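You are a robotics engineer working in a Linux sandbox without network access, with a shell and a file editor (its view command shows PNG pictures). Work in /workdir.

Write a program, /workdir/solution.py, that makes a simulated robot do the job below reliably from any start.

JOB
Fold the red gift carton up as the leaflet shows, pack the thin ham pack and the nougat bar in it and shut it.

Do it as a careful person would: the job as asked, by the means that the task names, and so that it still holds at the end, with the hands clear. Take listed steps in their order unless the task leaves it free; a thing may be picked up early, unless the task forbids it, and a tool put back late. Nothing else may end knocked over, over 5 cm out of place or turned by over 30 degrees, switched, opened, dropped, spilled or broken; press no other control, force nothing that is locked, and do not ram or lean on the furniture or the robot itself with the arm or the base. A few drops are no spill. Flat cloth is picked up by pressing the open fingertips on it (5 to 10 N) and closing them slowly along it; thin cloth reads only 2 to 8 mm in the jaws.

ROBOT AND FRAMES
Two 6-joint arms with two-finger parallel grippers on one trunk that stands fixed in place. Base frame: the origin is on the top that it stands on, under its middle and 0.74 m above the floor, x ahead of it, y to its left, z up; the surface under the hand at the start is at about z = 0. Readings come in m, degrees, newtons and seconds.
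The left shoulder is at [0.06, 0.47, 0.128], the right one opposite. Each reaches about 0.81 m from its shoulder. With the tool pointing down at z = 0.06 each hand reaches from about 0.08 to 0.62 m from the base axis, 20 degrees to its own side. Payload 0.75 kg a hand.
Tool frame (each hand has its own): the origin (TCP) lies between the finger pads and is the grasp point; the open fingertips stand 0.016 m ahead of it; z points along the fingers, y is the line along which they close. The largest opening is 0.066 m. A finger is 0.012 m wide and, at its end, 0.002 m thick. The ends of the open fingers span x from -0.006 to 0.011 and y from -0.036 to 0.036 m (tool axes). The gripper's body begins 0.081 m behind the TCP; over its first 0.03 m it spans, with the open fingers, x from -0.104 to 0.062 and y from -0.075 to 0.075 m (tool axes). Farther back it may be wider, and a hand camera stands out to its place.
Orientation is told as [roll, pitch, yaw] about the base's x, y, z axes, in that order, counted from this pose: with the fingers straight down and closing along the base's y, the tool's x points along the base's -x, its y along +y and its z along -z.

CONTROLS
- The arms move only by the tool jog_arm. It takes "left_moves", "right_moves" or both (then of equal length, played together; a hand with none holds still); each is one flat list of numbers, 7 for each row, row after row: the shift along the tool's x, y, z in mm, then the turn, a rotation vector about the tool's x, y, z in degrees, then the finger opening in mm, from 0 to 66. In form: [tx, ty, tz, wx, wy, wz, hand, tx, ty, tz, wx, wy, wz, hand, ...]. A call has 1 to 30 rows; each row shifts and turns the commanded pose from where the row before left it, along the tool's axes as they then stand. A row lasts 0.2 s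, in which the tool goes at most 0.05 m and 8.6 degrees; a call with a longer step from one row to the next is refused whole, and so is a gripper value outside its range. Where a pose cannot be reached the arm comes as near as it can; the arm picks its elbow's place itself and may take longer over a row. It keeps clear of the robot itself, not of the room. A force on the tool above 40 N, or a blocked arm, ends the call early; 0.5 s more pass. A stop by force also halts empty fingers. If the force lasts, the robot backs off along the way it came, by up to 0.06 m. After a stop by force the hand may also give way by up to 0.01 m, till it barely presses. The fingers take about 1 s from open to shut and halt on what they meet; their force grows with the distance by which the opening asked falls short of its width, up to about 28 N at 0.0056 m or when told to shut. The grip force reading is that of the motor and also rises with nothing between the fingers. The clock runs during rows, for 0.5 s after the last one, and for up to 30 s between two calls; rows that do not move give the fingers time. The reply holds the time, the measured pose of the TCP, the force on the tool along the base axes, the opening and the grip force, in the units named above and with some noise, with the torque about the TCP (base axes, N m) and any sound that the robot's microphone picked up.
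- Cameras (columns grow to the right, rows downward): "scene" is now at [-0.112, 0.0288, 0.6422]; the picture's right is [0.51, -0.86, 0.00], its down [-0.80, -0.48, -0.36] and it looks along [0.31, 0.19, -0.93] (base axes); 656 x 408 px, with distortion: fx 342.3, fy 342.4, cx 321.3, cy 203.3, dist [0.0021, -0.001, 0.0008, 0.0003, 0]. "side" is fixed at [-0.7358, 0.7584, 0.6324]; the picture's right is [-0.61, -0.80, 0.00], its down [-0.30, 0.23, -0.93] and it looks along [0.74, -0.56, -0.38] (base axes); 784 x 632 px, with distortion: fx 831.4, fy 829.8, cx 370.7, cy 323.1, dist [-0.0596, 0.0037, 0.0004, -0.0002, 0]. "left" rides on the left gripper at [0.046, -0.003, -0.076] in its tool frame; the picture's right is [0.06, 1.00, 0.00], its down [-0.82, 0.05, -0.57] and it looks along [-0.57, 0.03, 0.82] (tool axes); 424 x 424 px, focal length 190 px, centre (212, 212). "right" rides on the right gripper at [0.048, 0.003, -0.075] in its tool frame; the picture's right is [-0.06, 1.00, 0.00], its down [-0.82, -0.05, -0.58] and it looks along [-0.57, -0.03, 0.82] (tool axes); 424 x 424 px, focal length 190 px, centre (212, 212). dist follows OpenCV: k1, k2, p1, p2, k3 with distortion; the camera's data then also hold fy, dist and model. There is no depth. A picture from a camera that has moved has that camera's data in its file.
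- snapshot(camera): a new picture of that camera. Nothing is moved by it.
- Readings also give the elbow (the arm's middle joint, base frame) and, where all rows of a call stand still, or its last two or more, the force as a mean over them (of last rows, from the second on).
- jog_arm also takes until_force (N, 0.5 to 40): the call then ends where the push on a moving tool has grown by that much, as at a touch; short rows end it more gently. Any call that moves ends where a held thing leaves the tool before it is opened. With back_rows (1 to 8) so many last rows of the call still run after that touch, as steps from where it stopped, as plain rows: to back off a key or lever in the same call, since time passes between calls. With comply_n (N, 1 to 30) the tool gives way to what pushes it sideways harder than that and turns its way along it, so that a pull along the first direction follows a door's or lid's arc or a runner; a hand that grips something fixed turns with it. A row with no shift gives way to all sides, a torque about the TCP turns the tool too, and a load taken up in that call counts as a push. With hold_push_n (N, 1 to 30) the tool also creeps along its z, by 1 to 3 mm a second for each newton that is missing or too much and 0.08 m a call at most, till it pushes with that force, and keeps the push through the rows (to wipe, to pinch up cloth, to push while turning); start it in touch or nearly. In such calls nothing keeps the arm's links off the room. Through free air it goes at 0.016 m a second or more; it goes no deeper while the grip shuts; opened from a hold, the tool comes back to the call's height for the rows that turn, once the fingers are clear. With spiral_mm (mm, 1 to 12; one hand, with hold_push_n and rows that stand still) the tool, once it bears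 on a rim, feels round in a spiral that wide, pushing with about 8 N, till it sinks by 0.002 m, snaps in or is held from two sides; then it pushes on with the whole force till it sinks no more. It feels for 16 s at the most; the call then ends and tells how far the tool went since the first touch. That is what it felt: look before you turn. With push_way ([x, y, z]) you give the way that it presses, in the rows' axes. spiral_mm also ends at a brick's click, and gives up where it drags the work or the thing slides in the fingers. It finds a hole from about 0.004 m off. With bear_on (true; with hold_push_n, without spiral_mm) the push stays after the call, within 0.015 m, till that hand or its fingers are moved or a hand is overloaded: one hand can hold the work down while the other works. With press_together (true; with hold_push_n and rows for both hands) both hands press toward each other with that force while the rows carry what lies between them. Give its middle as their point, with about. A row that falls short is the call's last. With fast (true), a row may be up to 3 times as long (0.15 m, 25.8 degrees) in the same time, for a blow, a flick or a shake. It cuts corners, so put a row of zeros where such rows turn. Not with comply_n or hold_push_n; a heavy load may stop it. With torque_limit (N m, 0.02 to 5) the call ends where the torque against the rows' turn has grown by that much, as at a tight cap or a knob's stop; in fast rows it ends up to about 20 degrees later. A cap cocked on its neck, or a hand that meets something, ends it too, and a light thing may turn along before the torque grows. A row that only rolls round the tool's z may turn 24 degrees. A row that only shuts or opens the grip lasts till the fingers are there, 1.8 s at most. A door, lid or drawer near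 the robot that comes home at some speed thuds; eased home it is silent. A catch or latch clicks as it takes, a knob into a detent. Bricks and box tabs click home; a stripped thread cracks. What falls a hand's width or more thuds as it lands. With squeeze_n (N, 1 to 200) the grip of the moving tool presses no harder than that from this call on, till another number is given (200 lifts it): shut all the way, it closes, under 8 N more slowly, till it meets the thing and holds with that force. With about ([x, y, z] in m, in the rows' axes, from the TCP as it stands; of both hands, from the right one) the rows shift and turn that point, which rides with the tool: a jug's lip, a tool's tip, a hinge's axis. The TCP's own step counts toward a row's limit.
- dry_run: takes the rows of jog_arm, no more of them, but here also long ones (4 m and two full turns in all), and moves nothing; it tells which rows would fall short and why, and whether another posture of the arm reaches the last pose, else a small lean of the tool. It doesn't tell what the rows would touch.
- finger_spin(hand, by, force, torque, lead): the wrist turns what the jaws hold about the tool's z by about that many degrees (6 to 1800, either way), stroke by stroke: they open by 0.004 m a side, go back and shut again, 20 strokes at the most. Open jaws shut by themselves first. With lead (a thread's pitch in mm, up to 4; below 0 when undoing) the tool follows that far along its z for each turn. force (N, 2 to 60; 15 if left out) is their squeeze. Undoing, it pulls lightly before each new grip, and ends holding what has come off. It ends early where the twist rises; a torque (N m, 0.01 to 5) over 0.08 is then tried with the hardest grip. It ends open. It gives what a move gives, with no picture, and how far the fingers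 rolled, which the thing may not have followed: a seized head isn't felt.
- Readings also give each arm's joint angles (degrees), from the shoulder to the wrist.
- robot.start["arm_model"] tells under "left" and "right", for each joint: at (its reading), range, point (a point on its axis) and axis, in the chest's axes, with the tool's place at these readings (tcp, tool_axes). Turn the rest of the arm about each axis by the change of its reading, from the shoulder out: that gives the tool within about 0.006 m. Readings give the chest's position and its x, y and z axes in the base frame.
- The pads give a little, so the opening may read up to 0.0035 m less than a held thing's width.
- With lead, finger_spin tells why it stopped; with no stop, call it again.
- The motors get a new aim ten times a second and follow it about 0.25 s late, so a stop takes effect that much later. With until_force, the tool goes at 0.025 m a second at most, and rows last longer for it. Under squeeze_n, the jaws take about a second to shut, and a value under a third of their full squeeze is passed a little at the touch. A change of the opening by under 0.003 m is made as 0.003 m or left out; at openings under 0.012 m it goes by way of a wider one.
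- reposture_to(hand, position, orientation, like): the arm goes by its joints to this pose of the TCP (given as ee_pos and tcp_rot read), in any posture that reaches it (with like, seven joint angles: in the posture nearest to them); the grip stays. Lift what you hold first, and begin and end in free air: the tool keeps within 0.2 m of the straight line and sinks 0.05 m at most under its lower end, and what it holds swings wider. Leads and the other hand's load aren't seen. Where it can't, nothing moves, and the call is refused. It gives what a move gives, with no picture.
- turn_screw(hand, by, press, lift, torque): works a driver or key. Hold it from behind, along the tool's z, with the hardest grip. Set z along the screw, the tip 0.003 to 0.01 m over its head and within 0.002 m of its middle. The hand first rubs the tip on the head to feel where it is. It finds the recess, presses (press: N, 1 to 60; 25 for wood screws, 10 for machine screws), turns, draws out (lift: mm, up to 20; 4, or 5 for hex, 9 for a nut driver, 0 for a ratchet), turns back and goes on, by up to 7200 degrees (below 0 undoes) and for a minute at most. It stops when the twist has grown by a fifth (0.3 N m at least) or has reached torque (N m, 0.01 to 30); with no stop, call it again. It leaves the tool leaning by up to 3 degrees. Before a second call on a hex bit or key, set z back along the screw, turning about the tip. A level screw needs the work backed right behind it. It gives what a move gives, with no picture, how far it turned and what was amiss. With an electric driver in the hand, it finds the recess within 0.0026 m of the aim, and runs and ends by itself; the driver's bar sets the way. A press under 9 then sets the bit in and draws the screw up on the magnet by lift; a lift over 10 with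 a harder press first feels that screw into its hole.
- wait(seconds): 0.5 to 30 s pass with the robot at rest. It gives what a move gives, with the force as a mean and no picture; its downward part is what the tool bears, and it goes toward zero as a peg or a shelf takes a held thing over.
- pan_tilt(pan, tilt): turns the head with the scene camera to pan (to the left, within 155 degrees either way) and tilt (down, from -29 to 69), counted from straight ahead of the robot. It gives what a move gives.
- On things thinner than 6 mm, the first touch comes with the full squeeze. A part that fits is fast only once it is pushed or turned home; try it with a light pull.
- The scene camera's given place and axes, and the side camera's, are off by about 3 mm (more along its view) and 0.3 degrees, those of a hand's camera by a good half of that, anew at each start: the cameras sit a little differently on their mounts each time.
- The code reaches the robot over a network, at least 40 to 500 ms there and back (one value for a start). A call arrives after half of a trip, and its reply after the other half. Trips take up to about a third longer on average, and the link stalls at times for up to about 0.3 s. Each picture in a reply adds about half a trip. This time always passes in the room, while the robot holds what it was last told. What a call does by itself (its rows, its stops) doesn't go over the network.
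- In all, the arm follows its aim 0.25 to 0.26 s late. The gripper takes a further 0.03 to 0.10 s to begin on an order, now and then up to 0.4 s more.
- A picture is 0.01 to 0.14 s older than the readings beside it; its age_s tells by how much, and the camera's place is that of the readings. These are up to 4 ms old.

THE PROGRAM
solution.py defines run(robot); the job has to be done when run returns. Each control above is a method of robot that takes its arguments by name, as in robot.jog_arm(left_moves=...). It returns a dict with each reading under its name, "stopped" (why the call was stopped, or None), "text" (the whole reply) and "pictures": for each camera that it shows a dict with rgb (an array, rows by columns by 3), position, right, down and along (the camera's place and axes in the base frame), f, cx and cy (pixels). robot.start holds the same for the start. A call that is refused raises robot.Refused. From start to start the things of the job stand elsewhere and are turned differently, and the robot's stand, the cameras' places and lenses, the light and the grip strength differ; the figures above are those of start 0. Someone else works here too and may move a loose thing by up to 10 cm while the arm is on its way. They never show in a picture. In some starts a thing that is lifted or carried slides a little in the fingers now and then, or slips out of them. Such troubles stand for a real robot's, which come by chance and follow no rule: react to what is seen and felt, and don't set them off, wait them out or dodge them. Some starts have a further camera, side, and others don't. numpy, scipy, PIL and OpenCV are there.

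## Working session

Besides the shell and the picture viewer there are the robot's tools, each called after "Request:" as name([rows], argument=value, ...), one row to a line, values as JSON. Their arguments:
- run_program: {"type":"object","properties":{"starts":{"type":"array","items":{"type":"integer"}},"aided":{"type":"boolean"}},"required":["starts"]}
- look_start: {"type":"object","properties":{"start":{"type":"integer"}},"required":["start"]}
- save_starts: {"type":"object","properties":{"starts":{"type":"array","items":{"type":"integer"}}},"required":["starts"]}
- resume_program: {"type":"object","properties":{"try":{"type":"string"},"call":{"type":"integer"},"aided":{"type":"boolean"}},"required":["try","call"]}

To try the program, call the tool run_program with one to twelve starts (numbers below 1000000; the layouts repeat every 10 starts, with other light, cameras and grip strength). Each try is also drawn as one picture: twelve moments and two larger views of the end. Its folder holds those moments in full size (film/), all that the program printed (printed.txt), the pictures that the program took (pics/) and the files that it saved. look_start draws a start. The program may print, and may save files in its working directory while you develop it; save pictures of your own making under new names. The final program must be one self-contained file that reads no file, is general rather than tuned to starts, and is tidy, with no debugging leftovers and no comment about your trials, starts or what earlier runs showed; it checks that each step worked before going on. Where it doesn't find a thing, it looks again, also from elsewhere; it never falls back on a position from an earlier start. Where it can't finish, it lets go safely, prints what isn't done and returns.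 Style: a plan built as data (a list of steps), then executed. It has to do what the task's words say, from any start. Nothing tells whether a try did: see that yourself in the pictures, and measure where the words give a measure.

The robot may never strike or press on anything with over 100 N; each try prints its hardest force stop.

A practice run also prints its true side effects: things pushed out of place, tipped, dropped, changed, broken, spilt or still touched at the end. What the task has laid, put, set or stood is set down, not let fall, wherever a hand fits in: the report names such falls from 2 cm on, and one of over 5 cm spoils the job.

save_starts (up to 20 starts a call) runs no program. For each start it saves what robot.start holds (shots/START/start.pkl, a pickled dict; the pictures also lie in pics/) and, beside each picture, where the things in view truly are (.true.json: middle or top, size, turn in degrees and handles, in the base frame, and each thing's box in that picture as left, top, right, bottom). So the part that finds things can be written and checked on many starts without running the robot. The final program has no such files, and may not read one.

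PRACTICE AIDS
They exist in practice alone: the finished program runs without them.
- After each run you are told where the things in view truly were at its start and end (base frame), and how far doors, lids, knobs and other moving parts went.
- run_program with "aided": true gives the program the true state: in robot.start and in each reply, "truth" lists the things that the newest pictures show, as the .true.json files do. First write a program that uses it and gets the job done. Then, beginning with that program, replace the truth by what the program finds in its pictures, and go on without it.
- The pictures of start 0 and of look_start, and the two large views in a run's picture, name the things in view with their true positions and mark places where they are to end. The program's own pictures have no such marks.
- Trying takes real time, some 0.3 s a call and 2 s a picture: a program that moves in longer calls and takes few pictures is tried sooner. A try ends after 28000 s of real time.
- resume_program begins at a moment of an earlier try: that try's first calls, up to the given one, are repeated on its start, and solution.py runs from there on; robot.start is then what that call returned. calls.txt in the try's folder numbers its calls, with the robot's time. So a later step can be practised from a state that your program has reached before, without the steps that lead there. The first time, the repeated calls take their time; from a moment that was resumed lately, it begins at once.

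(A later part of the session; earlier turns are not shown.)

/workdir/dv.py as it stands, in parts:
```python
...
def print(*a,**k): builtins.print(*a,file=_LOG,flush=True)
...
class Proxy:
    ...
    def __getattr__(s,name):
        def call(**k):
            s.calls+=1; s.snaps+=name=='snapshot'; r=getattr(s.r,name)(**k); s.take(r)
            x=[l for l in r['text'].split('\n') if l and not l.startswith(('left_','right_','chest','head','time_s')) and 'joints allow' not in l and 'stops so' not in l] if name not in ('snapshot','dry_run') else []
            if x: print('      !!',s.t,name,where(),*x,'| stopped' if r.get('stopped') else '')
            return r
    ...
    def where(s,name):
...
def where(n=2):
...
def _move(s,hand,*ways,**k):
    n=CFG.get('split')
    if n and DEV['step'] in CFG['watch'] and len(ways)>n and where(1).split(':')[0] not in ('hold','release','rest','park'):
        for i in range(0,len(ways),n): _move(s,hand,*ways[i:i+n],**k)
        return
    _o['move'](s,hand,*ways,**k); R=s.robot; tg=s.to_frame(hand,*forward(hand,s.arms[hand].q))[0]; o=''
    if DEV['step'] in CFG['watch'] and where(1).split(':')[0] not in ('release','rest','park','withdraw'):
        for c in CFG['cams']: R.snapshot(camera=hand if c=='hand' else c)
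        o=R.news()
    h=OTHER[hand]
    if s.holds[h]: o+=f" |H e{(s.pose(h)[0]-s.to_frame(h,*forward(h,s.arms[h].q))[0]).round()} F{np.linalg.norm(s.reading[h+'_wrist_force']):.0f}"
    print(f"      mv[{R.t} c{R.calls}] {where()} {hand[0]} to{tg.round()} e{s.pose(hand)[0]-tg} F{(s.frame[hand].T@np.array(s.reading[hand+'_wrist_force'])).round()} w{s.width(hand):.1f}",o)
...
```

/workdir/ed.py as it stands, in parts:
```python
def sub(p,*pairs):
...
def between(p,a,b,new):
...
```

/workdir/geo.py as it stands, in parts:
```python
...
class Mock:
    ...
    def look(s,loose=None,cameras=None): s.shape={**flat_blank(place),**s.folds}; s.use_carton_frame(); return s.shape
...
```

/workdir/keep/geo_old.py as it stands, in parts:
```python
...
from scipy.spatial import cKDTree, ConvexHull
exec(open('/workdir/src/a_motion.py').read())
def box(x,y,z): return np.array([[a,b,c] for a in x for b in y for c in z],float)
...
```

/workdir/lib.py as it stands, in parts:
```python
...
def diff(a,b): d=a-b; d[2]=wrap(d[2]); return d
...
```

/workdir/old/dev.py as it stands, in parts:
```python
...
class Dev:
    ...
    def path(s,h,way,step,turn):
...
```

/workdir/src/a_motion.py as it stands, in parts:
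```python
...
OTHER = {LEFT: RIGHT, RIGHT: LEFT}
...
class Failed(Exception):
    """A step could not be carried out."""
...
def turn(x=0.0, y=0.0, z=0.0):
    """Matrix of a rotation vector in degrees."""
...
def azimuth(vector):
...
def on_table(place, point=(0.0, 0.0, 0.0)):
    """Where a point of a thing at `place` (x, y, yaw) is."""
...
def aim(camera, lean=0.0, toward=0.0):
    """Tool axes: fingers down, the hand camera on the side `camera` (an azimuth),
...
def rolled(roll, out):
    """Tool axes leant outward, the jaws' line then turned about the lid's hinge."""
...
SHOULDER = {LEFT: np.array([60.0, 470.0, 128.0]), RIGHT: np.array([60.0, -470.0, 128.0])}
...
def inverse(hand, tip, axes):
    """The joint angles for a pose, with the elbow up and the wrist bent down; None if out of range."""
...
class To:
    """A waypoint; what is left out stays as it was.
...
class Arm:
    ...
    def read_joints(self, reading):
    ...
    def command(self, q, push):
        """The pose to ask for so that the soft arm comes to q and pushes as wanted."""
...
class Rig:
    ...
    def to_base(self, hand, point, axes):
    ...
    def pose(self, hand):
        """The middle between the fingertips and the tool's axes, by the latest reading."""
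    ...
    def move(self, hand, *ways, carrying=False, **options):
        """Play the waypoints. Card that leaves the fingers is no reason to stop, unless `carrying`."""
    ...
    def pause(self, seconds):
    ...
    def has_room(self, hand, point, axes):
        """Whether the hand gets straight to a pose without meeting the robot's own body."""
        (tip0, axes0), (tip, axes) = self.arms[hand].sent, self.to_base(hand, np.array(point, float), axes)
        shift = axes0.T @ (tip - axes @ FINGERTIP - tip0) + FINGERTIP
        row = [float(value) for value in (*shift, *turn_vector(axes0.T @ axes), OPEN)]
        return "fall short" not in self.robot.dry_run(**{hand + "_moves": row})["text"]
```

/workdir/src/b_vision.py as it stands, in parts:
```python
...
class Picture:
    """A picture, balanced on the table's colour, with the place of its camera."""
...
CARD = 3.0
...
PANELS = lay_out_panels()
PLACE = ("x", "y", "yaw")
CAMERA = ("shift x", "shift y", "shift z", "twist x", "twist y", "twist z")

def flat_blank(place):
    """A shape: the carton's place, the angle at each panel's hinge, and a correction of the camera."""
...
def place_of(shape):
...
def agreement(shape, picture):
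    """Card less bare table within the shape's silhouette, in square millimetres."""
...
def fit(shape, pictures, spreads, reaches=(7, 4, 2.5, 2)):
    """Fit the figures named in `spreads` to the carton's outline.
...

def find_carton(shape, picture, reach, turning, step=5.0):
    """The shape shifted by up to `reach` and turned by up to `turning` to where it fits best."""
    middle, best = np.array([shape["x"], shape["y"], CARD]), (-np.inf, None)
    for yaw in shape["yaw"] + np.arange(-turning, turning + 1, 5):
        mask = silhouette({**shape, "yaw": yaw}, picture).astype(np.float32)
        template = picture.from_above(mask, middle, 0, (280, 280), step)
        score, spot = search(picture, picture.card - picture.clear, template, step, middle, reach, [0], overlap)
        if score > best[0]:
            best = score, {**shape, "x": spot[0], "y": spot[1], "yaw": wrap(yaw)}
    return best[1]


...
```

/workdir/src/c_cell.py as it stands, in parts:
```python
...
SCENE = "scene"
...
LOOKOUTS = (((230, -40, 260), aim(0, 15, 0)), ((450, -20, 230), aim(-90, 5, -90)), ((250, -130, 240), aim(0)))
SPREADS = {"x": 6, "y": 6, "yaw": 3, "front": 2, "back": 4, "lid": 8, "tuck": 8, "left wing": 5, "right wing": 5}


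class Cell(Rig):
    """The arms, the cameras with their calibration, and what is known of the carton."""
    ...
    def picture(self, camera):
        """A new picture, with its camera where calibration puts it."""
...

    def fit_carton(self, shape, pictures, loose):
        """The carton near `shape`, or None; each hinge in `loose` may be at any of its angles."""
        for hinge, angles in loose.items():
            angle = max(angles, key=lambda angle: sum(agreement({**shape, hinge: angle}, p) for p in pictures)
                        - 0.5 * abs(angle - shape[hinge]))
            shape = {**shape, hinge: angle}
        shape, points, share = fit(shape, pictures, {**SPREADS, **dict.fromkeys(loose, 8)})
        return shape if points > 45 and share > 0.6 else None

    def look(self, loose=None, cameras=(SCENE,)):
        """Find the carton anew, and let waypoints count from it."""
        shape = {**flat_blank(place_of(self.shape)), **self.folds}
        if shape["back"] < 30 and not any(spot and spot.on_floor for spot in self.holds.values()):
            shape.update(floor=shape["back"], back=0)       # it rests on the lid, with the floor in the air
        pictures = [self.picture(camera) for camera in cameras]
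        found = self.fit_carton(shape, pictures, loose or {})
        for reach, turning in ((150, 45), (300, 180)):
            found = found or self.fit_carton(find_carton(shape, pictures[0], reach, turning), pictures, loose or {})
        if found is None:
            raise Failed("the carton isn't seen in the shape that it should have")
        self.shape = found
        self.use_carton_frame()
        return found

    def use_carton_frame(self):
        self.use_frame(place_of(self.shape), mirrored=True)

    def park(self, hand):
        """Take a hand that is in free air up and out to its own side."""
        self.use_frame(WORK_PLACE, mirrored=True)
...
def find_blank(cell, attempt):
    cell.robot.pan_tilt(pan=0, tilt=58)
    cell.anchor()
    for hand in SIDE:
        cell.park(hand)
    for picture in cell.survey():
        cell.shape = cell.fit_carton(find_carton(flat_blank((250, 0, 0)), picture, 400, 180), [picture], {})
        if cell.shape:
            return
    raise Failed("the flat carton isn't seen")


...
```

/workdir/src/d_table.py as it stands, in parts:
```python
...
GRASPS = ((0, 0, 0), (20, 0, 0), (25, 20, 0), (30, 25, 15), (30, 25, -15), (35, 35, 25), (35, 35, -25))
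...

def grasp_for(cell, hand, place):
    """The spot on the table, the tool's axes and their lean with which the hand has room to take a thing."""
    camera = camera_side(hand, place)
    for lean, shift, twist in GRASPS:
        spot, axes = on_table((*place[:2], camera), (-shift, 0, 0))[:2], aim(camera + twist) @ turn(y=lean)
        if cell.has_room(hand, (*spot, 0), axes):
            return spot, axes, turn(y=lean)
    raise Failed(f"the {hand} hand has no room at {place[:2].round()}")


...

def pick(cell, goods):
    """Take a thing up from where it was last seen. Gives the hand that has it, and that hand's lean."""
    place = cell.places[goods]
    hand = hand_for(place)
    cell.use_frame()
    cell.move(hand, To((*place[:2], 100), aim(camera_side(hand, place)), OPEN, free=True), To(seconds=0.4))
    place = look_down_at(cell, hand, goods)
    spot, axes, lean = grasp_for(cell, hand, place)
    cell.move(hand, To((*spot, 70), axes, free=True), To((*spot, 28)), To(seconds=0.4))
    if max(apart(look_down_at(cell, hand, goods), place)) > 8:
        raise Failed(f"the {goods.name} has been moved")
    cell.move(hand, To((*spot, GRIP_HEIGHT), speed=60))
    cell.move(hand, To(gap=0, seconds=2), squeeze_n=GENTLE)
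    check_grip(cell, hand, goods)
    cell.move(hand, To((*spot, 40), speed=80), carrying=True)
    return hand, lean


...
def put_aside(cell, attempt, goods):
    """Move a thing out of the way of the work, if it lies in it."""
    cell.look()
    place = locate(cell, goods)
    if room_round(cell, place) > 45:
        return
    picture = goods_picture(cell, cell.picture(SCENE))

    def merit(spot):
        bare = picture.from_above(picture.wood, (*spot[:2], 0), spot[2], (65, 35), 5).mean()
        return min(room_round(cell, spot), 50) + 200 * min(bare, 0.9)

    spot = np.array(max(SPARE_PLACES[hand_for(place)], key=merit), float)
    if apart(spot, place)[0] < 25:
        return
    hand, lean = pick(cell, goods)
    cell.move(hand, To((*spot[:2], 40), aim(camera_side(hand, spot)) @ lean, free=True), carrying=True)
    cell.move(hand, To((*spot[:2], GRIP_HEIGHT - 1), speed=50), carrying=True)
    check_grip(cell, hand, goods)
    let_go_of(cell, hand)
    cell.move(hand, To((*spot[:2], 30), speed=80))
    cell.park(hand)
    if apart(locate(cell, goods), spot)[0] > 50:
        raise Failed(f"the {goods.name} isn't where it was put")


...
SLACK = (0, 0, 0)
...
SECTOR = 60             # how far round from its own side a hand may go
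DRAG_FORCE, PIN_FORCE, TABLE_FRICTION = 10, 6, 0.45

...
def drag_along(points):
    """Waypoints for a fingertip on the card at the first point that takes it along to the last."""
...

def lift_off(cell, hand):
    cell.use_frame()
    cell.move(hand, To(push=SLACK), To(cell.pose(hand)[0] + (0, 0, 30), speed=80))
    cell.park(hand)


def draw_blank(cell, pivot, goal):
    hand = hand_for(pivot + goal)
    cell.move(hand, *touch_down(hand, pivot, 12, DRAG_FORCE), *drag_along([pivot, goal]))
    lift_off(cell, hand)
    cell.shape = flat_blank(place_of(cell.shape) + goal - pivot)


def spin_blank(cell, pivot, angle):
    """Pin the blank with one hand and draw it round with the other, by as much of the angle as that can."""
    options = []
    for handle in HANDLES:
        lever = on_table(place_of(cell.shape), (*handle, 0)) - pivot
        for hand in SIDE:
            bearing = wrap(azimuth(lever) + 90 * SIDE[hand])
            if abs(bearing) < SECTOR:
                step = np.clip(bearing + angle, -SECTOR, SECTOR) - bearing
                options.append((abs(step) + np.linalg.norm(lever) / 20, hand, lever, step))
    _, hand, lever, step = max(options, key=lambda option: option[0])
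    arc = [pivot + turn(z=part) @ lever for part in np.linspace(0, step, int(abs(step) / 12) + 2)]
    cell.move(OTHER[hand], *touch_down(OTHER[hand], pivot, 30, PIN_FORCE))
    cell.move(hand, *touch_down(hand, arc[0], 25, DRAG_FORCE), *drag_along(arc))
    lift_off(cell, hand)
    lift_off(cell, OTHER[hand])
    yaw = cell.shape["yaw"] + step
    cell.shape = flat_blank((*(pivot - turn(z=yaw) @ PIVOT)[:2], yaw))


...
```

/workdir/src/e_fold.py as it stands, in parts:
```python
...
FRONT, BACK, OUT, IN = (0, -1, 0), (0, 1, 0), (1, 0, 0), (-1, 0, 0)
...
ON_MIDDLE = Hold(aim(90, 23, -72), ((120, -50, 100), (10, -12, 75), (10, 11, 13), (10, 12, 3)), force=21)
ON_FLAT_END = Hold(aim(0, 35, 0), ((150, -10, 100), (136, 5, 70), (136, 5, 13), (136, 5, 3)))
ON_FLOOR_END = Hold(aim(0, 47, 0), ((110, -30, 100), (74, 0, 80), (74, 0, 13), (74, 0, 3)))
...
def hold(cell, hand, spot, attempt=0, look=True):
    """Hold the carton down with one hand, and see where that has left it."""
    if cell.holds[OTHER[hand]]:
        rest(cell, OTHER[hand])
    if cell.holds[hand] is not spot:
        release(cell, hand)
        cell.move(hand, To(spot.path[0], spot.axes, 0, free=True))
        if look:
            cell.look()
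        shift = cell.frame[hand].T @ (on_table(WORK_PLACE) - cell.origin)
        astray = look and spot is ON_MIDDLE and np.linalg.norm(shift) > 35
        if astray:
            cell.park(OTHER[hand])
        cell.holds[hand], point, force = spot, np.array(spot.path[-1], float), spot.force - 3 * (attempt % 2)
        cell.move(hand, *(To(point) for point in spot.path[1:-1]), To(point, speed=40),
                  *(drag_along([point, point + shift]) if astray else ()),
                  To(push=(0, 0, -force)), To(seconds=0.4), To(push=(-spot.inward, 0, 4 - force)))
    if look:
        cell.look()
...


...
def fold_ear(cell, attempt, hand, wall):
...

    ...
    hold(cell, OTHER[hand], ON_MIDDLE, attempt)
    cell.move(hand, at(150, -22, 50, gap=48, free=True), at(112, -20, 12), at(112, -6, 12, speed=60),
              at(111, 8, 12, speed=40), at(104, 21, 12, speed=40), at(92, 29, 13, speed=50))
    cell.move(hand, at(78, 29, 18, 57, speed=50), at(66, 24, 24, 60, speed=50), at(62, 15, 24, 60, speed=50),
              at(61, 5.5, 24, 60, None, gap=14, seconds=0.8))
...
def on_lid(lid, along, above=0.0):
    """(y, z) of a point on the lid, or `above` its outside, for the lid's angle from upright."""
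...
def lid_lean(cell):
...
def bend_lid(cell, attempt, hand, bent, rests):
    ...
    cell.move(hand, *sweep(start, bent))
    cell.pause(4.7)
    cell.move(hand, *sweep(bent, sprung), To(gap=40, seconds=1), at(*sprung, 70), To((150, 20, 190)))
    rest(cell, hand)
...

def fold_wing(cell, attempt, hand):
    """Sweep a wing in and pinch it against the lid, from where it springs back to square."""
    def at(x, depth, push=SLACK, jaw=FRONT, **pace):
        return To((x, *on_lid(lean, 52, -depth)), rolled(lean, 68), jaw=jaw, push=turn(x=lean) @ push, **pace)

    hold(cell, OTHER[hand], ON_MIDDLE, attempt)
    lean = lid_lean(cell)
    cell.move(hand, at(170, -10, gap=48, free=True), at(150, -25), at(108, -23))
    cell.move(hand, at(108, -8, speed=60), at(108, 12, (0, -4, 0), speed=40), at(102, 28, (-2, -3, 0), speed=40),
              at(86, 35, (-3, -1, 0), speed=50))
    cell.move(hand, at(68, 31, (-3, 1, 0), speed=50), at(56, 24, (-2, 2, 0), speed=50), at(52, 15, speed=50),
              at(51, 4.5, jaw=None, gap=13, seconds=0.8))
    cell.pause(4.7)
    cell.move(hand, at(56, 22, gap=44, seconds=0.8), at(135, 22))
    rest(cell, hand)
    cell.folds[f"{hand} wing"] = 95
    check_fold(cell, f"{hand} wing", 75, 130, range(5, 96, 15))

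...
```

```bash
cd /workdir && cat ed.py && python - <<'E'
from ed import *
s=open('dv.py').read()
s=s.replace("""            if x: print(""","""            if name=='dry_run' and 'fall short' in r['text']: print('      dry',r['text'][:230].replace('\\n',' '))
            if x: print(""")
s=s.replace("""    h=OTHER[hand]
    if s.holds[h]""","""    a=s.arms[hand]; TRK.append((hand,DEV['step'],where(1),a.q-a.offset,a.read_joints(s.reading),a.lag.copy(),a.push.copy(),np.array(s.reading[hand+'_wrist_force']))); pickle.dump(TRK,open('trk.pkl','wb'))
    h=OTHER[hand]
    if s.holds[h]""")
s=s.replace("PICS=[]","PICS=[]; TRK=[]")
open('dv.py','w').write(s)
E
./dev.sh "stop=2,attempts=1" 048_start3 2
```

```text
def sub(p,*pairs):
    p='/workdir/src/'+p if '.' not in p[:-3] and not p.startswith('/') and p[1]=='_' else p
    s=open(p).read()
    for a,b in zip(pairs[::2],pairs[1::2]):
        assert s.count(a)==1,(p,s.count(a),a)
        s=s.replace(a,b)
    open(p,'w').write(s)
def between(p,a,b,new):
    p='/workdir/src/'+p if p[1]=='_' else p
    s=open(p).read(); i=s.index(a); j=s.index(b,i) if b else len(s); open(p,'w').write(s[:i]+new+s[j:])
resume 048_start3 call 29 put the nougat bar aside
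```

Request:
resume_program(try="048_start3", call=29, aided=true)

```text
start 3: the program ran to its end; ended at 104 s after 17 calls; force stops 0; side effects: none; picture: runs/049_start3/film.png
truly, at the start (base frame, m): red gift carton middle [0.29, 0.275, 0.002], turned -149.0 degrees; thin ham pack middle [0.204, 0.503, 0.009], turned -162.0 degrees; red gift carton inside top [0.292, 0.271, 0.003], turned -149.0 degrees; nougat bar middle [0.098, -0.103, 0.008], turned 176.0 degrees; barrel lid middle [0.31, -0.405, 0.014], turned -90.0 degrees; sealing ring middle [0.31, -0.49, 0.005], turned -90.0 degrees; nozzle holder middle [0.312, -0.572, 0.016], turned -80.0 degrees; round nozzle middle [0.215, -0.437, 0.029], turned -90.0 degrees; star nozzle middle [0.215, -0.502, 0.029], turned -90.0 degrees; red gift carton front wall middle [0.253, 0.334, 0.002], turned to 0.0 degrees (shut 90.0, open 0.0); red gift carton left front ear middle [0.34, 0.386, 0.002], turned to -0.0 degrees (shut 90.0, open 0.0); nozzle block middle [0.215, -0.532, 0.027], turned -90.0 degrees; flat nozzle middle [0.215, -0.567, 0.029], turned -90.0 degrees; red gift carton left outer wall middle [0.386, 0.333, 0.002], turned to -0.0 degrees (shut 90.0, open 0.0); red gift carton left wall top middle [0.411, 0.349, 0.002], turned to -0.0 degrees (shut 90.0, open 0.0); red gift carton left inner wall middle [0.436, 0.364, 0.002], turned to -0.0 degrees (shut 90.0, open 0.0)
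truly, at the end (base frame, m): red gift carton middle [0.29, 0.275, 0.002], turned -149.0 degrees; thin ham pack middle [0.204, 0.503, 0.009], turned -162.0 degrees; red gift carton inside top [0.292, 0.271, 0.003], turned -149.0 degrees; nougat bar middle [0.098, -0.103, 0.008], turned 176.0 degrees; barrel lid middle [0.31, -0.405, 0.014], turned -90.0 degrees; red gift carton front wall middle [0.253, 0.334, 0.002], turned to 0.0 degrees (shut 90.0, open 0.0); red gift carton left front ear middle [0.34, 0.386, 0.002], turned to -0.0 degrees (shut 90.0, open 0.0); red gift carton left outer wall middle [0.386, 0.333, 0.002], turned to -0.0 degrees (shut 90.0, open 0.0); round nozzle middle [0.215, -0.437, 0.029], turned -90.0 degrees; red gift carton left wall top middle [0.411, 0.349, 0.002], turned to -0.0 degrees (shut 90.0, open 0.0); red gift carton back wall middle [0.326, 0.215, 0.002], turned to -0.0 degrees (shut 90.0, open 0.0); red gift carton left back ear middle [0.411, 0.269, 0.002], turned to 0.0 degrees (shut 90.0, open 0.0); red gift carton left inner wall middle [0.436, 0.364, 0.002], turned to -0.0 degrees (shut 90.0, open 0.0); sealing ring middle [0.31, -0.49, 0.005], turned -90.0 degrees; red gift carton right front ear middle [0.168, 0.281, 0.002], turned to -0.0 degrees (shut 90.0, open 0.0); star nozzle middle [0.215, -0.502, 0.029], turned -90.0 degrees
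truly, parts that move: red gift carton front wall turns from 90 (shut) to 0 (open) degrees: 0 at the start, 0 to 0 on the way, 0 at the end; red gift carton left front ear turns from 90 (shut) to 0 (open) degrees: -0 at the start, -0 to -0 on the way, -0 at the end; red gift carton left outer wall turns from 90 (shut) to 0 (open) degrees: -0 at the start, -0 to -0 on the way, -0 at the end; red gift carton left wall top turns from 90 (shut) to 0 (open) degrees: -0 at the start, -0 to -0 on the way, -0 at the end; red gift carton left inner wall turns from 90 (shut) to 0 (open) degrees: -0 at the start, -0 to -0 on the way, -0 at the end; red gift carton back wall turns from 90 (shut) to 0 (open) degrees: -0 at the start, -0 to -0 on the way, -0 at the end; red gift carton left back ear turns from 90 (shut) to 0 (open) degrees: 0 at the start, 0 to 0 on the way, 0 at the end; red gift carton right front ear turns from 90 (shut) to 0 (open) degrees: -0 at the start, -0 to -0 on the way, -0 at the end
NOT DONE put the nougat bar aside
```

```bash
cd /workdir && grep "dry\|find\|pick" runs/049_start3/log.txt | cut -c1-250 | head -14
```

```text
   find[c31] locate:827 nougat bar r520 0.85 at[  95.5 -100.9  170. ] err[ 2.6 -1.9 -6. ]
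      mv[89.6 c33] pick:867<put_aside:915 r to[  96. -101.  100.] e[ 0.5 -0.3 -1.5] F[-0. -4.  1.] w65.9 
   find[c34] look_down_at:854 nougat bar r60 0.82 at[  94.8 -104.8  170. ] err[ 3.   2.1 -6. ]
   find[c34] look_down_at:855 nougat bar r8 0.89 at[  93.8 -104.7  174. ] err[ 4.  2. -2.]
      dry right hand would fall short: row 1 (row 1: joint 6 at its end (1 is at the shoulder); short by 0.058 m and 98.0 degrees; another posture of the arm reaches the last pose)
      dry right hand would fall short: row 1 (row 1: joint 6 at its end (1 is at the shoulder); short by 0.066 m and 107.0 degrees; another posture of the arm reaches the last pose)
      dry right hand would fall short: row 1 (row 1: joint 6 at its end (1 is at the shoulder); short by 0.072 m and 110.0 degrees; no clear posture reaches the last pose from here; it does with the tool turned by [14.0, -1.0, 6.0] degrees 
      dry right hand would fall short: row 1 (row 1: joint 6 at its end (1 is at the shoulder); short by 0.071 m and 96.0 degrees; no clear posture reaches the last pose from here; it does with the tool turned by [13.0, 2.0, 8.0] degrees ab
      dry right hand would fall short: row 1 (row 1: the arm would meet the robot's body; short by 0.041 m and 60.0 degrees; no clear posture reaches the last pose from here; it does with the tool turned by [5.0, 14.0, 0.0] degrees about th
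      dry right hand would fall short: row 1 (row 1: joint 6 at its end (1 is at the shoulder); short by 0.071 m and 88.0 degrees; another posture of the arm reaches the last pose)
      dry right hand would fall short: row 1 (row 1: the arm would meet the robot's body; short by 0.041 m and 54.0 degrees; no clear posture reaches the last pose from here; it does with the tool turned by [15.0, 26.0, 0.0] degrees about t
```

```bash
cd /workdir
python - <<'E'
from ed import *
sub('a_motion.py','''        (tip0, axes0), (tip, axes) = self.arms[hand].sent, self.to_base(hand, np.array(point, float), axes)
''','''        arm, q = self.arms[hand], inverse(hand, *self.to_base(hand, np.array(point, float), axes))
        if q is None:
            return False
        (tip0, axes0), (tip, axes) = arm.sent, arm.command(q, arm.push)
''')
between('c_cell.py','    def fit_carton','    def use_carton_frame','''    def look(self, loose=None, cameras=(SCENE,)):
        """Find the carton anew, and let waypoints count from it; each hinge in `loose` may be at any of its angles."""
        shape = {**flat_blank(place_of(self.shape)), **self.folds}
        if shape["back"] < 30 and not any(spot and spot.on_floor for spot in self.holds.values()):
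            shape.update(floor=shape["back"], back=0)       # it rests on the lid, with the floor in the air
        pictures = [self.picture(camera) for camera in cameras]
        loose = loose or {}
        all_loose = {**{hinge: shape[hinge] + np.arange(-100, 41, 10) for hinge in PANELS if hinge in self.folds}, **loose}
        share, found = fit_carton(shape, pictures, loose)
        for reach, turning, hinges in ((0, 0, all_loose), (150, 45, loose), (150, 45, all_loose), (300, 180, loose)):
            if share < GOOD_FIT:
                start = find_carton(shape, pictures[0], reach, turning)
                share, found = max((share, found), fit_carton(start, pictures, hinges), key=lambda result: result[0])
        if share < FAIR_FIT:
            raise Failed("the carton isn't seen in the shape that it should have")
        self.shape = found
        self.use_carton_frame()
        return found

''')
sub('c_cell.py','''SPREADS = {"x": 6, "y": 6, "yaw": 3, "front": 2, "back": 4, "lid": 8, "tuck": 8, "left wing": 5, "right wing": 5}
''','',
'''        cell.shape = cell.fit_carton(find_carton(flat_blank((250, 0, 0)), picture, 400, 180), [picture], {})
        if cell.shape:
            return
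''','''        share, shape = fit_carton(find_carton(flat_blank((250, 0, 0)), picture, 400, 180), [picture], {})
        if share > FAIR_FIT:
            cell.shape = shape
            return
''')
sub('b_vision.py','''def find_carton(shape''','''def fit_carton(shape, pictures, loose):
    """How well the carton fits near `shape`, and its shape; each hinge in `loose` may be at any of its angles."""
    for hinge, angles in loose.items():
        angle = max(angles, key=lambda angle: sum(agreement({**shape, hinge: angle}, p) for p in pictures)
                    - 0.5 * abs(angle - shape[hinge]))
        shape = {**shape, hinge: angle}
    shape, points, share = fit(shape, pictures, {**SPREADS, **dict.fromkeys(loose, 8)})
    return share * (points > 45), shape


def find_carton(shape''','''CAMERA = ("shift x"''','''SPREADS = {"x": 6, "y": 6, "yaw": 3, "front": 2, "back": 4, "lid": 8, "tuck": 8, "left wing": 5, "right wing": 5}
FAIR_FIT, GOOD_FIT = 0.6, 0.75
CAMERA = ("shift x"''')
sub('d_table.py','''def grasp_for(cell, hand, place):''','''def grasp_for(cell, hand, place, attempt):''',
'''    for lean, shift, twist in GRASPS:
''','''    margin = on_table((0, 0, azimuth(SHOULDER[hand] - place)), (6, 0, 0))
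    cell.move(hand, To((*place[:2], 100), aim(camera), free=True))
    for lean, shift, twist in GRASPS[attempt // 2:]:
''','''cell.has_room(hand, (*spot, 0), axes)''','''cell.has_room(hand, margin + (*spot, 0), axes)''',
'def pick(cell, goods):','def pick(cell, goods, attempt):','grasp_for(cell, hand, place)\n','grasp_for(cell, hand, place, attempt)\n',
'hand, lean = pick(cell, goods)','hand, lean = pick(cell, goods, attempt)')
between('d_table.py','DRAG_FORCE, PIN','def lift_off','''DRAG_FORCE, PIN_FORCE, TABLE_FRICTION = 7, 2, 0.45


def touch_down(cell, hand, point, lean):
    """Set the shut fingertips on the flat blank."""
    home = azimuth(SHOULDER[hand] - point)
    cell.move(hand, To((*point[:2], 45), aim(home, lean, home), 0, free=True), To((*point[:2], 12)),
              To((*point[:2], CARD), speed=40), To(push=(0, 0, -DRAG_FORCE), seconds=0.4))


def drag(cell, hand, points):
    """With the fingertips on the card, take it along through the points, feeling its height anew for each."""
    for point in points:
        tip, _ = cell.pose(hand)
        push = on_table((0, 0, azimuth(point - tip)), (TABLE_FRICTION * DRAG_FORCE, 0, -DRAG_FORCE))
        cell.move(hand, To(tip, push=push), To((*point[:2], tip[2]), speed=70))


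def stages(start, end):
    return np.linspace(start, end, int(np.linalg.norm(end - start) / 60) + 2)[1:]


''')
sub('d_table.py','''    cell.move(hand, *touch_down(hand, pivot, 12, DRAG_FORCE), *drag_along([pivot, goal]))
''','''    touch_down(cell, hand, pivot, 12)
    drag(cell, hand, stages(pivot, goal))
''','''int(abs(step) / 12) + 2)]''','''int(abs(step) / 16) + 2)]''',
'''    cell.move(OTHER[hand], *touch_down(OTHER[hand], pivot, 30, PIN_FORCE))
    cell.move(hand, *touch_down(hand, arc[0], 25, DRAG_FORCE), *drag_along(arc))
''','''    touch_down(cell, OTHER[hand], pivot, 30)
    cell.move(OTHER[hand], To(cell.pose(OTHER[hand])[0], push=(0, 0, -PIN_FORCE)))
    touch_down(cell, hand, arc[0], 25)
    drag(cell, hand, arc[1:])
''')
sub('e_fold.py','''        cell.move(hand, *(To(point) for point in spot.path[1:-1]), To(point, speed=40),
                  *(drag_along([point, point + shift]) if astray else ()),
                  To(push=(0, 0, -force)), To(seconds=0.4), To(push=(-spot.inward, 0, 4 - force)))
''','''        cell.move(hand, *(To(point) for point in spot.path[1:-1]), To(point, speed=40), To(push=(0, 0, -DRAG_FORCE)))
        if astray:
            drag(cell, hand, stages(point, point + shift))
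        cell.move(hand, To(push=(0, 0, -force)), To(seconds=0.4), To(push=(-spot.inward, 0, 4 - force)))
''','hand, lean = pick(cell, goods)','hand, lean = pick(cell, goods, attempt)',
'''at(112, -20, 12), at(112, -6, 12, speed=60),
              at(111, 8, 12, speed=40), at(104, 21, 12, speed=40), at(92, 29, 13, speed=50))
    cell.move(hand, at(78, 29, 18, 57''','''at(112, -20, 15), at(112, -6, 15, speed=60),
              at(111, 8, 15, speed=40), at(104, 21, 15, speed=40), at(92, 29, 16, speed=50))
    cell.move(hand, at(78, 29, 19, 57''',
'''ON_FLAT_END = ''','''BEFORE_LID = replace(ON_MIDDLE, path=((120, -50, 100), (25, -12, 75), (25, 19, 13), (25, 20, 3)))
ON_FLAT_END = ''')
between('e_fold.py','def fold_wing','    cell.pause(4.7)\n    cell.move(hand, at(56','''def fold_wing(cell, attempt, hand):
    """Sweep a wing in and pinch it against the lid, from where it springs back to square.

    The sweep draws the lid upright, where the holding hand's body stops it.
    """
    def at(x, depth, push=SLACK, jaw=FRONT, lid=None, **pace):
        point = on_lid(lean if lid is None else lid, 43, -depth)
        return To((x, *point), rolled(lean, 68), jaw=jaw, push=turn(x=lean) @ push, **pace)

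    hold(cell, OTHER[hand], BEFORE_LID, attempt)
    lean = lid_lean(cell)
    cell.move(hand, at(170, -10, gap=48, free=True), at(150, -25), at(109, -23))
    cell.move(hand, at(109, -8, speed=60), at(108, 12, (0, -4, 0), lid=2, speed=40),
              at(100, 26, (-2, -3, 0), lid=3, speed=40), at(84, 33, (-3, -1, 0), lid=2, speed=50))
    cell.move(hand, at(68, 31, (-3, 1, 0), lid=lean / 2, speed=50), at(56, 24, (-2, 2, 0), speed=50),
              at(52, 15, speed=50), at(51, 4.5, jaw=None, gap=13, seconds=0.8))
''')
E
sed -n 80,140p geo.py
```

```text
for s_ in ('left','right'):
    for n_,k_ in (('front ear','fe'),('back ear','be'),('outer wall','o'),('wall top','t'),('inner wall','i'),('wing','w')): SHORT[s_+' '+n_]=s_[0].upper()+k_
class Mock:
    Refused=Refused
    def __init__(s,n):
        s.start=pickle.load(open(f'/workdir/shots/{n}/start.pkl','rb')); s.t=0; s.n=0; s.rig=None; s.bad=[]
        s.q={h:np.delete(s.start[h+'_joint angles'],2)*JOINT_SIGN[h] for h in SIDE}; s.o={h:66. for h in SIDE}; s.cmd={h:forward(h,s.q[h]) for h in SIDE}; s.text=''
    def rep(s):
        s.n+=1; r=dict(stopped=None,text=s.text,pictures={},time_s=round(s.t,1))
        for h in SIDE:
            q=s.rig.arms[h].q-s.rig.arms[h].offset if s.rig else s.q[h]; p,R=forward(h,q); r[h+'_ee_pos']=list((p-R@FINGERTIP)/1000); r[h+'_tcp_rot']=list(Rotation.from_matrix(R@POINTING_DOWN).as_euler('xyz',degrees=True))
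            r[h+'_wrist_force']=[0,0,0];r[h+'_wrist_torque']=[0,0,0];r[h+'_gripper_width']=max(8,s.o[h])/1000;r[h+'_gripper_force']=0
            r[h+'_joint angles']=list(np.insert(q*JOINT_SIGN[h],2,0))
        return r
    def jog_arm(s,left_moves=None,right_moves=None,**k):
        for h,m in ((LEFT,left_moves),(RIGHT,right_moves)):
            if m is None: continue
            m=np.reshape(m,(-1,7)); assert len(m)<=30
            for row in m:
                assert np.linalg.norm(row[:3])<=50 and np.linalg.norm(row[3:6])<=8.6 and 0<=row[6]<=66.0001,(h,row)
                p,R=s.cmd[h]; R2=R@turn(*row[3:6]); s.cmd[h]=(p-R@FINGERTIP+R@row[:3]+R2@FINGERTIP,R2); q=inverse(h,*s.cmd[h])
                if q is None: s.bad.append((h,s.cmd[h][0].round()))
                else: s.q[h]=q
                s.o[h]=row[6]
        s.t+=.7+.2*len(left_moves or right_moves)/7; return s.rep()
    def reposture_to(s,hand,position,orientation,like=None):
        R=Rotation.from_euler('xyz',orientation,degrees=True).as_matrix()@POINTING_DOWN; s.cmd[hand]=(np.array(position)*1000+R@FINGERTIP,R); return s.rep()
    def snapshot(s,camera): s.t+=.4; return dict(pictures={camera:s.start['pictures'][camera]})
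    def pan_tilt(s,**k): return s.rep()
    def wait(s,seconds): s.t+=seconds; return s.rep()
def where():
    f=sys._getframe(2); o=[]
    while f.f_code.co_filename.endswith(('_motion.py','_cell.py','_table.py','_fold.py','_plan.py')): o.append(f'{f.f_code.co_name}:{f.f_lineno}'); f=f.f_back
    return '<'.join(o[:3])
_cm=Arm.command; _mv=Rig.move
def simulate(place,first=6,last=99,clear=True,verbose=False,goods={'ham pack':(90,255,90),'nougat bar':(90,-255,90)},offs=None):
    m=Mock(0); cell=Cell(m); m.rig=cell; shots=[]; trace=[]; lim=np.full(6,999.)
    for h in SIDE:
        if offs is not None: cell.arms[h].offset=offs[h]; cell.arms[h].adopt(cell.reading)
    def look(s,loose=None,cameras=None): s.shape={**flat_blank(place),**s.folds}; s.use_carton_frame(); return s.shape
    Cell.look=look; G=globals(); G['check_grip']=G['check_fold']=lambda *a:None; G['lies_inside']=lambda *a:True; G['goods_picture']=lambda c,p:p; Rig.has_room=lambda *a:True
    Cell.picture=lambda s,c:None
    Goods.find=lambda s,p,mid,reach,*a:(1,np.array(goods[s.name],float)) if reach!=45 else (0,None)
    cell.places={g:np.array(goods[g.name],float) for g in (HAM,NOUGAT)}
    real=_cm
    def command(a,q,push): trace.append((q.copy(),a.gap)); return real(a,q,push)
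    def move(rig,hand,*ways,**k):
        trace.clear(); before=(rig.arms[hand].q,rig.arms[hand].gap); Arm.command=command
        try: _mv(rig,hand,*ways,**k)
        finally: Arm.command=real
        tr=[before]+trace; n=len(tr); worst={}; w=where(); ang={SHORT[k]:v for k,v in rig.folds.items() if k in SHORT}; o=OTHER[hand]
        Q=np.array([t[0] for t in tr]); np.minimum(lim,np.minimum(Q-JOINT_LOW,JOINT_HIGH-Q).min(0),out=lim)
        for i in (list(range(1,n,2))+[n-1]) if clear else [n-1]:
            P={hand:forward(hand,tr[i][0]),o:forward(o,rig.arms[o].q)}; W={hand:tr[i][1],o:rig.arms[o].gap}
            if clear:
                for k,v in clearances(P,W,ang,place).items():
                    if v<worst.get(k,(99,))[0]: worst[k]=(v,i)
        free=any(x.free for x in ways)
        skip=lambda k: 'finger' in k[0] and not k[1].startswith('r.') and k[1]!='post' and '-f' not in sys.argv and not free
        out=' '.join(f'{a}/{b}:{v:.0f}@{i}' for (a,b),(v,i) in worst.items() if not skip((a,b)) and (a[0]==hand[0] or b.startswith('r.')) and (v<5 or '-a' in sys.argv or b.startswith('r.')))
        if out or verbose: print(f'  {len(shots)} {w} {hand[0]} n={n-1}{" free" if free else ""}',out,*([tr[-1][0].round().astype(int)] if verbose else []))
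```

```bash
cd /workdir && python - <<'E'
from ed import *
sub('e_fold.py','''        cell.move(hand, To(push=(0, 0, -force)), To(seconds=0.4)''','''        cell.move(hand, To(cell.pose(hand)[0], push=(0, 0, -force)), To(seconds=0.4)''','''To(push=(-spot.inward, 0, 4 - force)))''','''
                  To(push=(-spot.inward, 0, 4 - force)))''')
s=open('src/e_fold.py').read().replace(', \n',',\n'); open('src/e_fold.py','w').write(s)
E
python geo.py from=6 to=23 2>&1 | sed -n '/fold the left wing/,/tuck/p' | cut -c1-200
cat > /tmp/t2.py <<'E'
exec(open('/workdir/lib.py').read()); exec(open('/workdir/src/c_cell.py').read())
def load(run):
    P=pickle.load(open(f'/workdir/runs/{run}/pics.pkl','rb')); fs=sorted(glob.glob(f'/workdir/runs/{run}/pics/*.png'),key=lambda f:int(f.split('/')[-1].split('_')[0]))
    fs=[f for f in fs if not f.split('/')[-1].startswith('000')]; off=len(fs)-max(p['n'] for p in P)
    for p in P: p['file']=fs[p['n']-1]; assert p['cam'] in p['file'],(p['n'],p['file'])
    return P
def pic(p):
    j=json.load(open(p['file'][:-4]+'.json')); j['rgb']=cv2.imread(p['file'])[...,::-1]; q=Picture(j); q.position,q.axes=p['position'],p['axes']; return q
E
cat /tmp/t2.py | tail -n +2 >> lib.py; cat > /tmp/t3.py <<'E'
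exec(open('/workdir/lib.py').read()); exec(open('/workdir/src/c_cell.py').read())
P=load('048_start0')
for p in P[-5:]:
    c=Cell.__new__(Cell); c.shape=p['shape']; c.folds=p['folds']; c.holds={}; c.picture=lambda cam:pic(p); t=time.time()
    try: s=c.look({'right wing':range(5,96,15)} if p is P[-5] else None); print(diff(place_of(s),p['place']),{k:round(v) for k,v in s.items() if k in PANELS and (abs(v-p['folds'].get(k,0))>4)},{k:p['true'][k] for k in ('lid','tuck','Rw')},round(time.time()-t,1))
    except Failed as e: print(e)
E
python /tmp/t3.py
```

```text
18 fold the left wing
19 fold the right wing
20 fold the tuck flap
[-0.1  2.8  0.3] {'back': 92, 'lid': -4, 'tuck': 6, 'left front ear': 79, 'left wing': 86, 'left outer wall': 100, 'right wing': 27} {'lid': 0.7, 'tuck': -1.0, 'Rw': 23.3} 0.7
[-0.1  3.   0.1] {'back': 93, 'lid': -4, 'tuck': 5, 'left front ear': 78, 'left outer wall': 110, 'left wall top': 98, 'right wing': 27} {'lid': 0.6, 'tuck': -1.0, 'Rw': 23.3} 0.7
[-1.7  2.8  0.1] {'front': 128, 'back': 92, 'lid': -2, 'right wing': 22} {'lid': 0.6, 'tuck': -1.0, 'Rw': 23.3} 0.6
[-1.2  2.7  0.1] {'front': 117, 'back': 92, 'lid': -2, 'right wing': 23} {'lid': 0.6, 'tuck': -1.0, 'Rw': 23.3} 0.6
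[-1.2  2.8  0. ] {'front': 117, 'back': 92, 'lid': -2, 'right wing': 22, 'right wall top': 50} {'lid': 0.6, 'tuck': -1.0, 'Rw': 23.3} 1.0
```

```bash
cd /workdir && python - <<'E'
from ed import *
sub('b_vision.py','- 0.5 * abs(angle - shape[hinge])','- 2 * abs(angle - shape[hinge])')
E
python /tmp/t3.py | cut -c1-150; python geo.py -q | tail -3; ./dev.sh "hands=1"
```

```text
[-0.   3.   0.2] {'back': 93, 'lid': -4, 'tuck': 5, 'right wing': 26} {'lid': 0.7, 'tuck': -1.0, 'Rw': 23.3} 0.7
[-0.1  3.   0.1] {'back': 93, 'lid': -4, 'tuck': 6, 'left front ear': 78, 'left outer wall': 100, 'right wing': 26} {'lid': 0.6, 'tuck': -1.0, 'Rw': 2
[-1.7  2.8  0.1] {'front': 128, 'back': 92, 'lid': -2, 'right wing': 22} {'lid': 0.6, 'tuck': -1.0, 'Rw': 23.3} 0.7
[-0.6  2.8  0. ] {'back': 93, 'lid': -3, 'right wing': 23} {'lid': 0.6, 'tuck': -1.0, 'Rw': 23.3} 0.6
[-0.7  2.8  0. ] {'back': 93, 'lid': -3, 'right wing': 22} {'lid': 0.6, 'tuck': -1.0, 'Rw': 23.3} 0.6
([], 638, 198, array([87.3, 20.2, 23.9, 45.1, 10.4, 11.1]))
```

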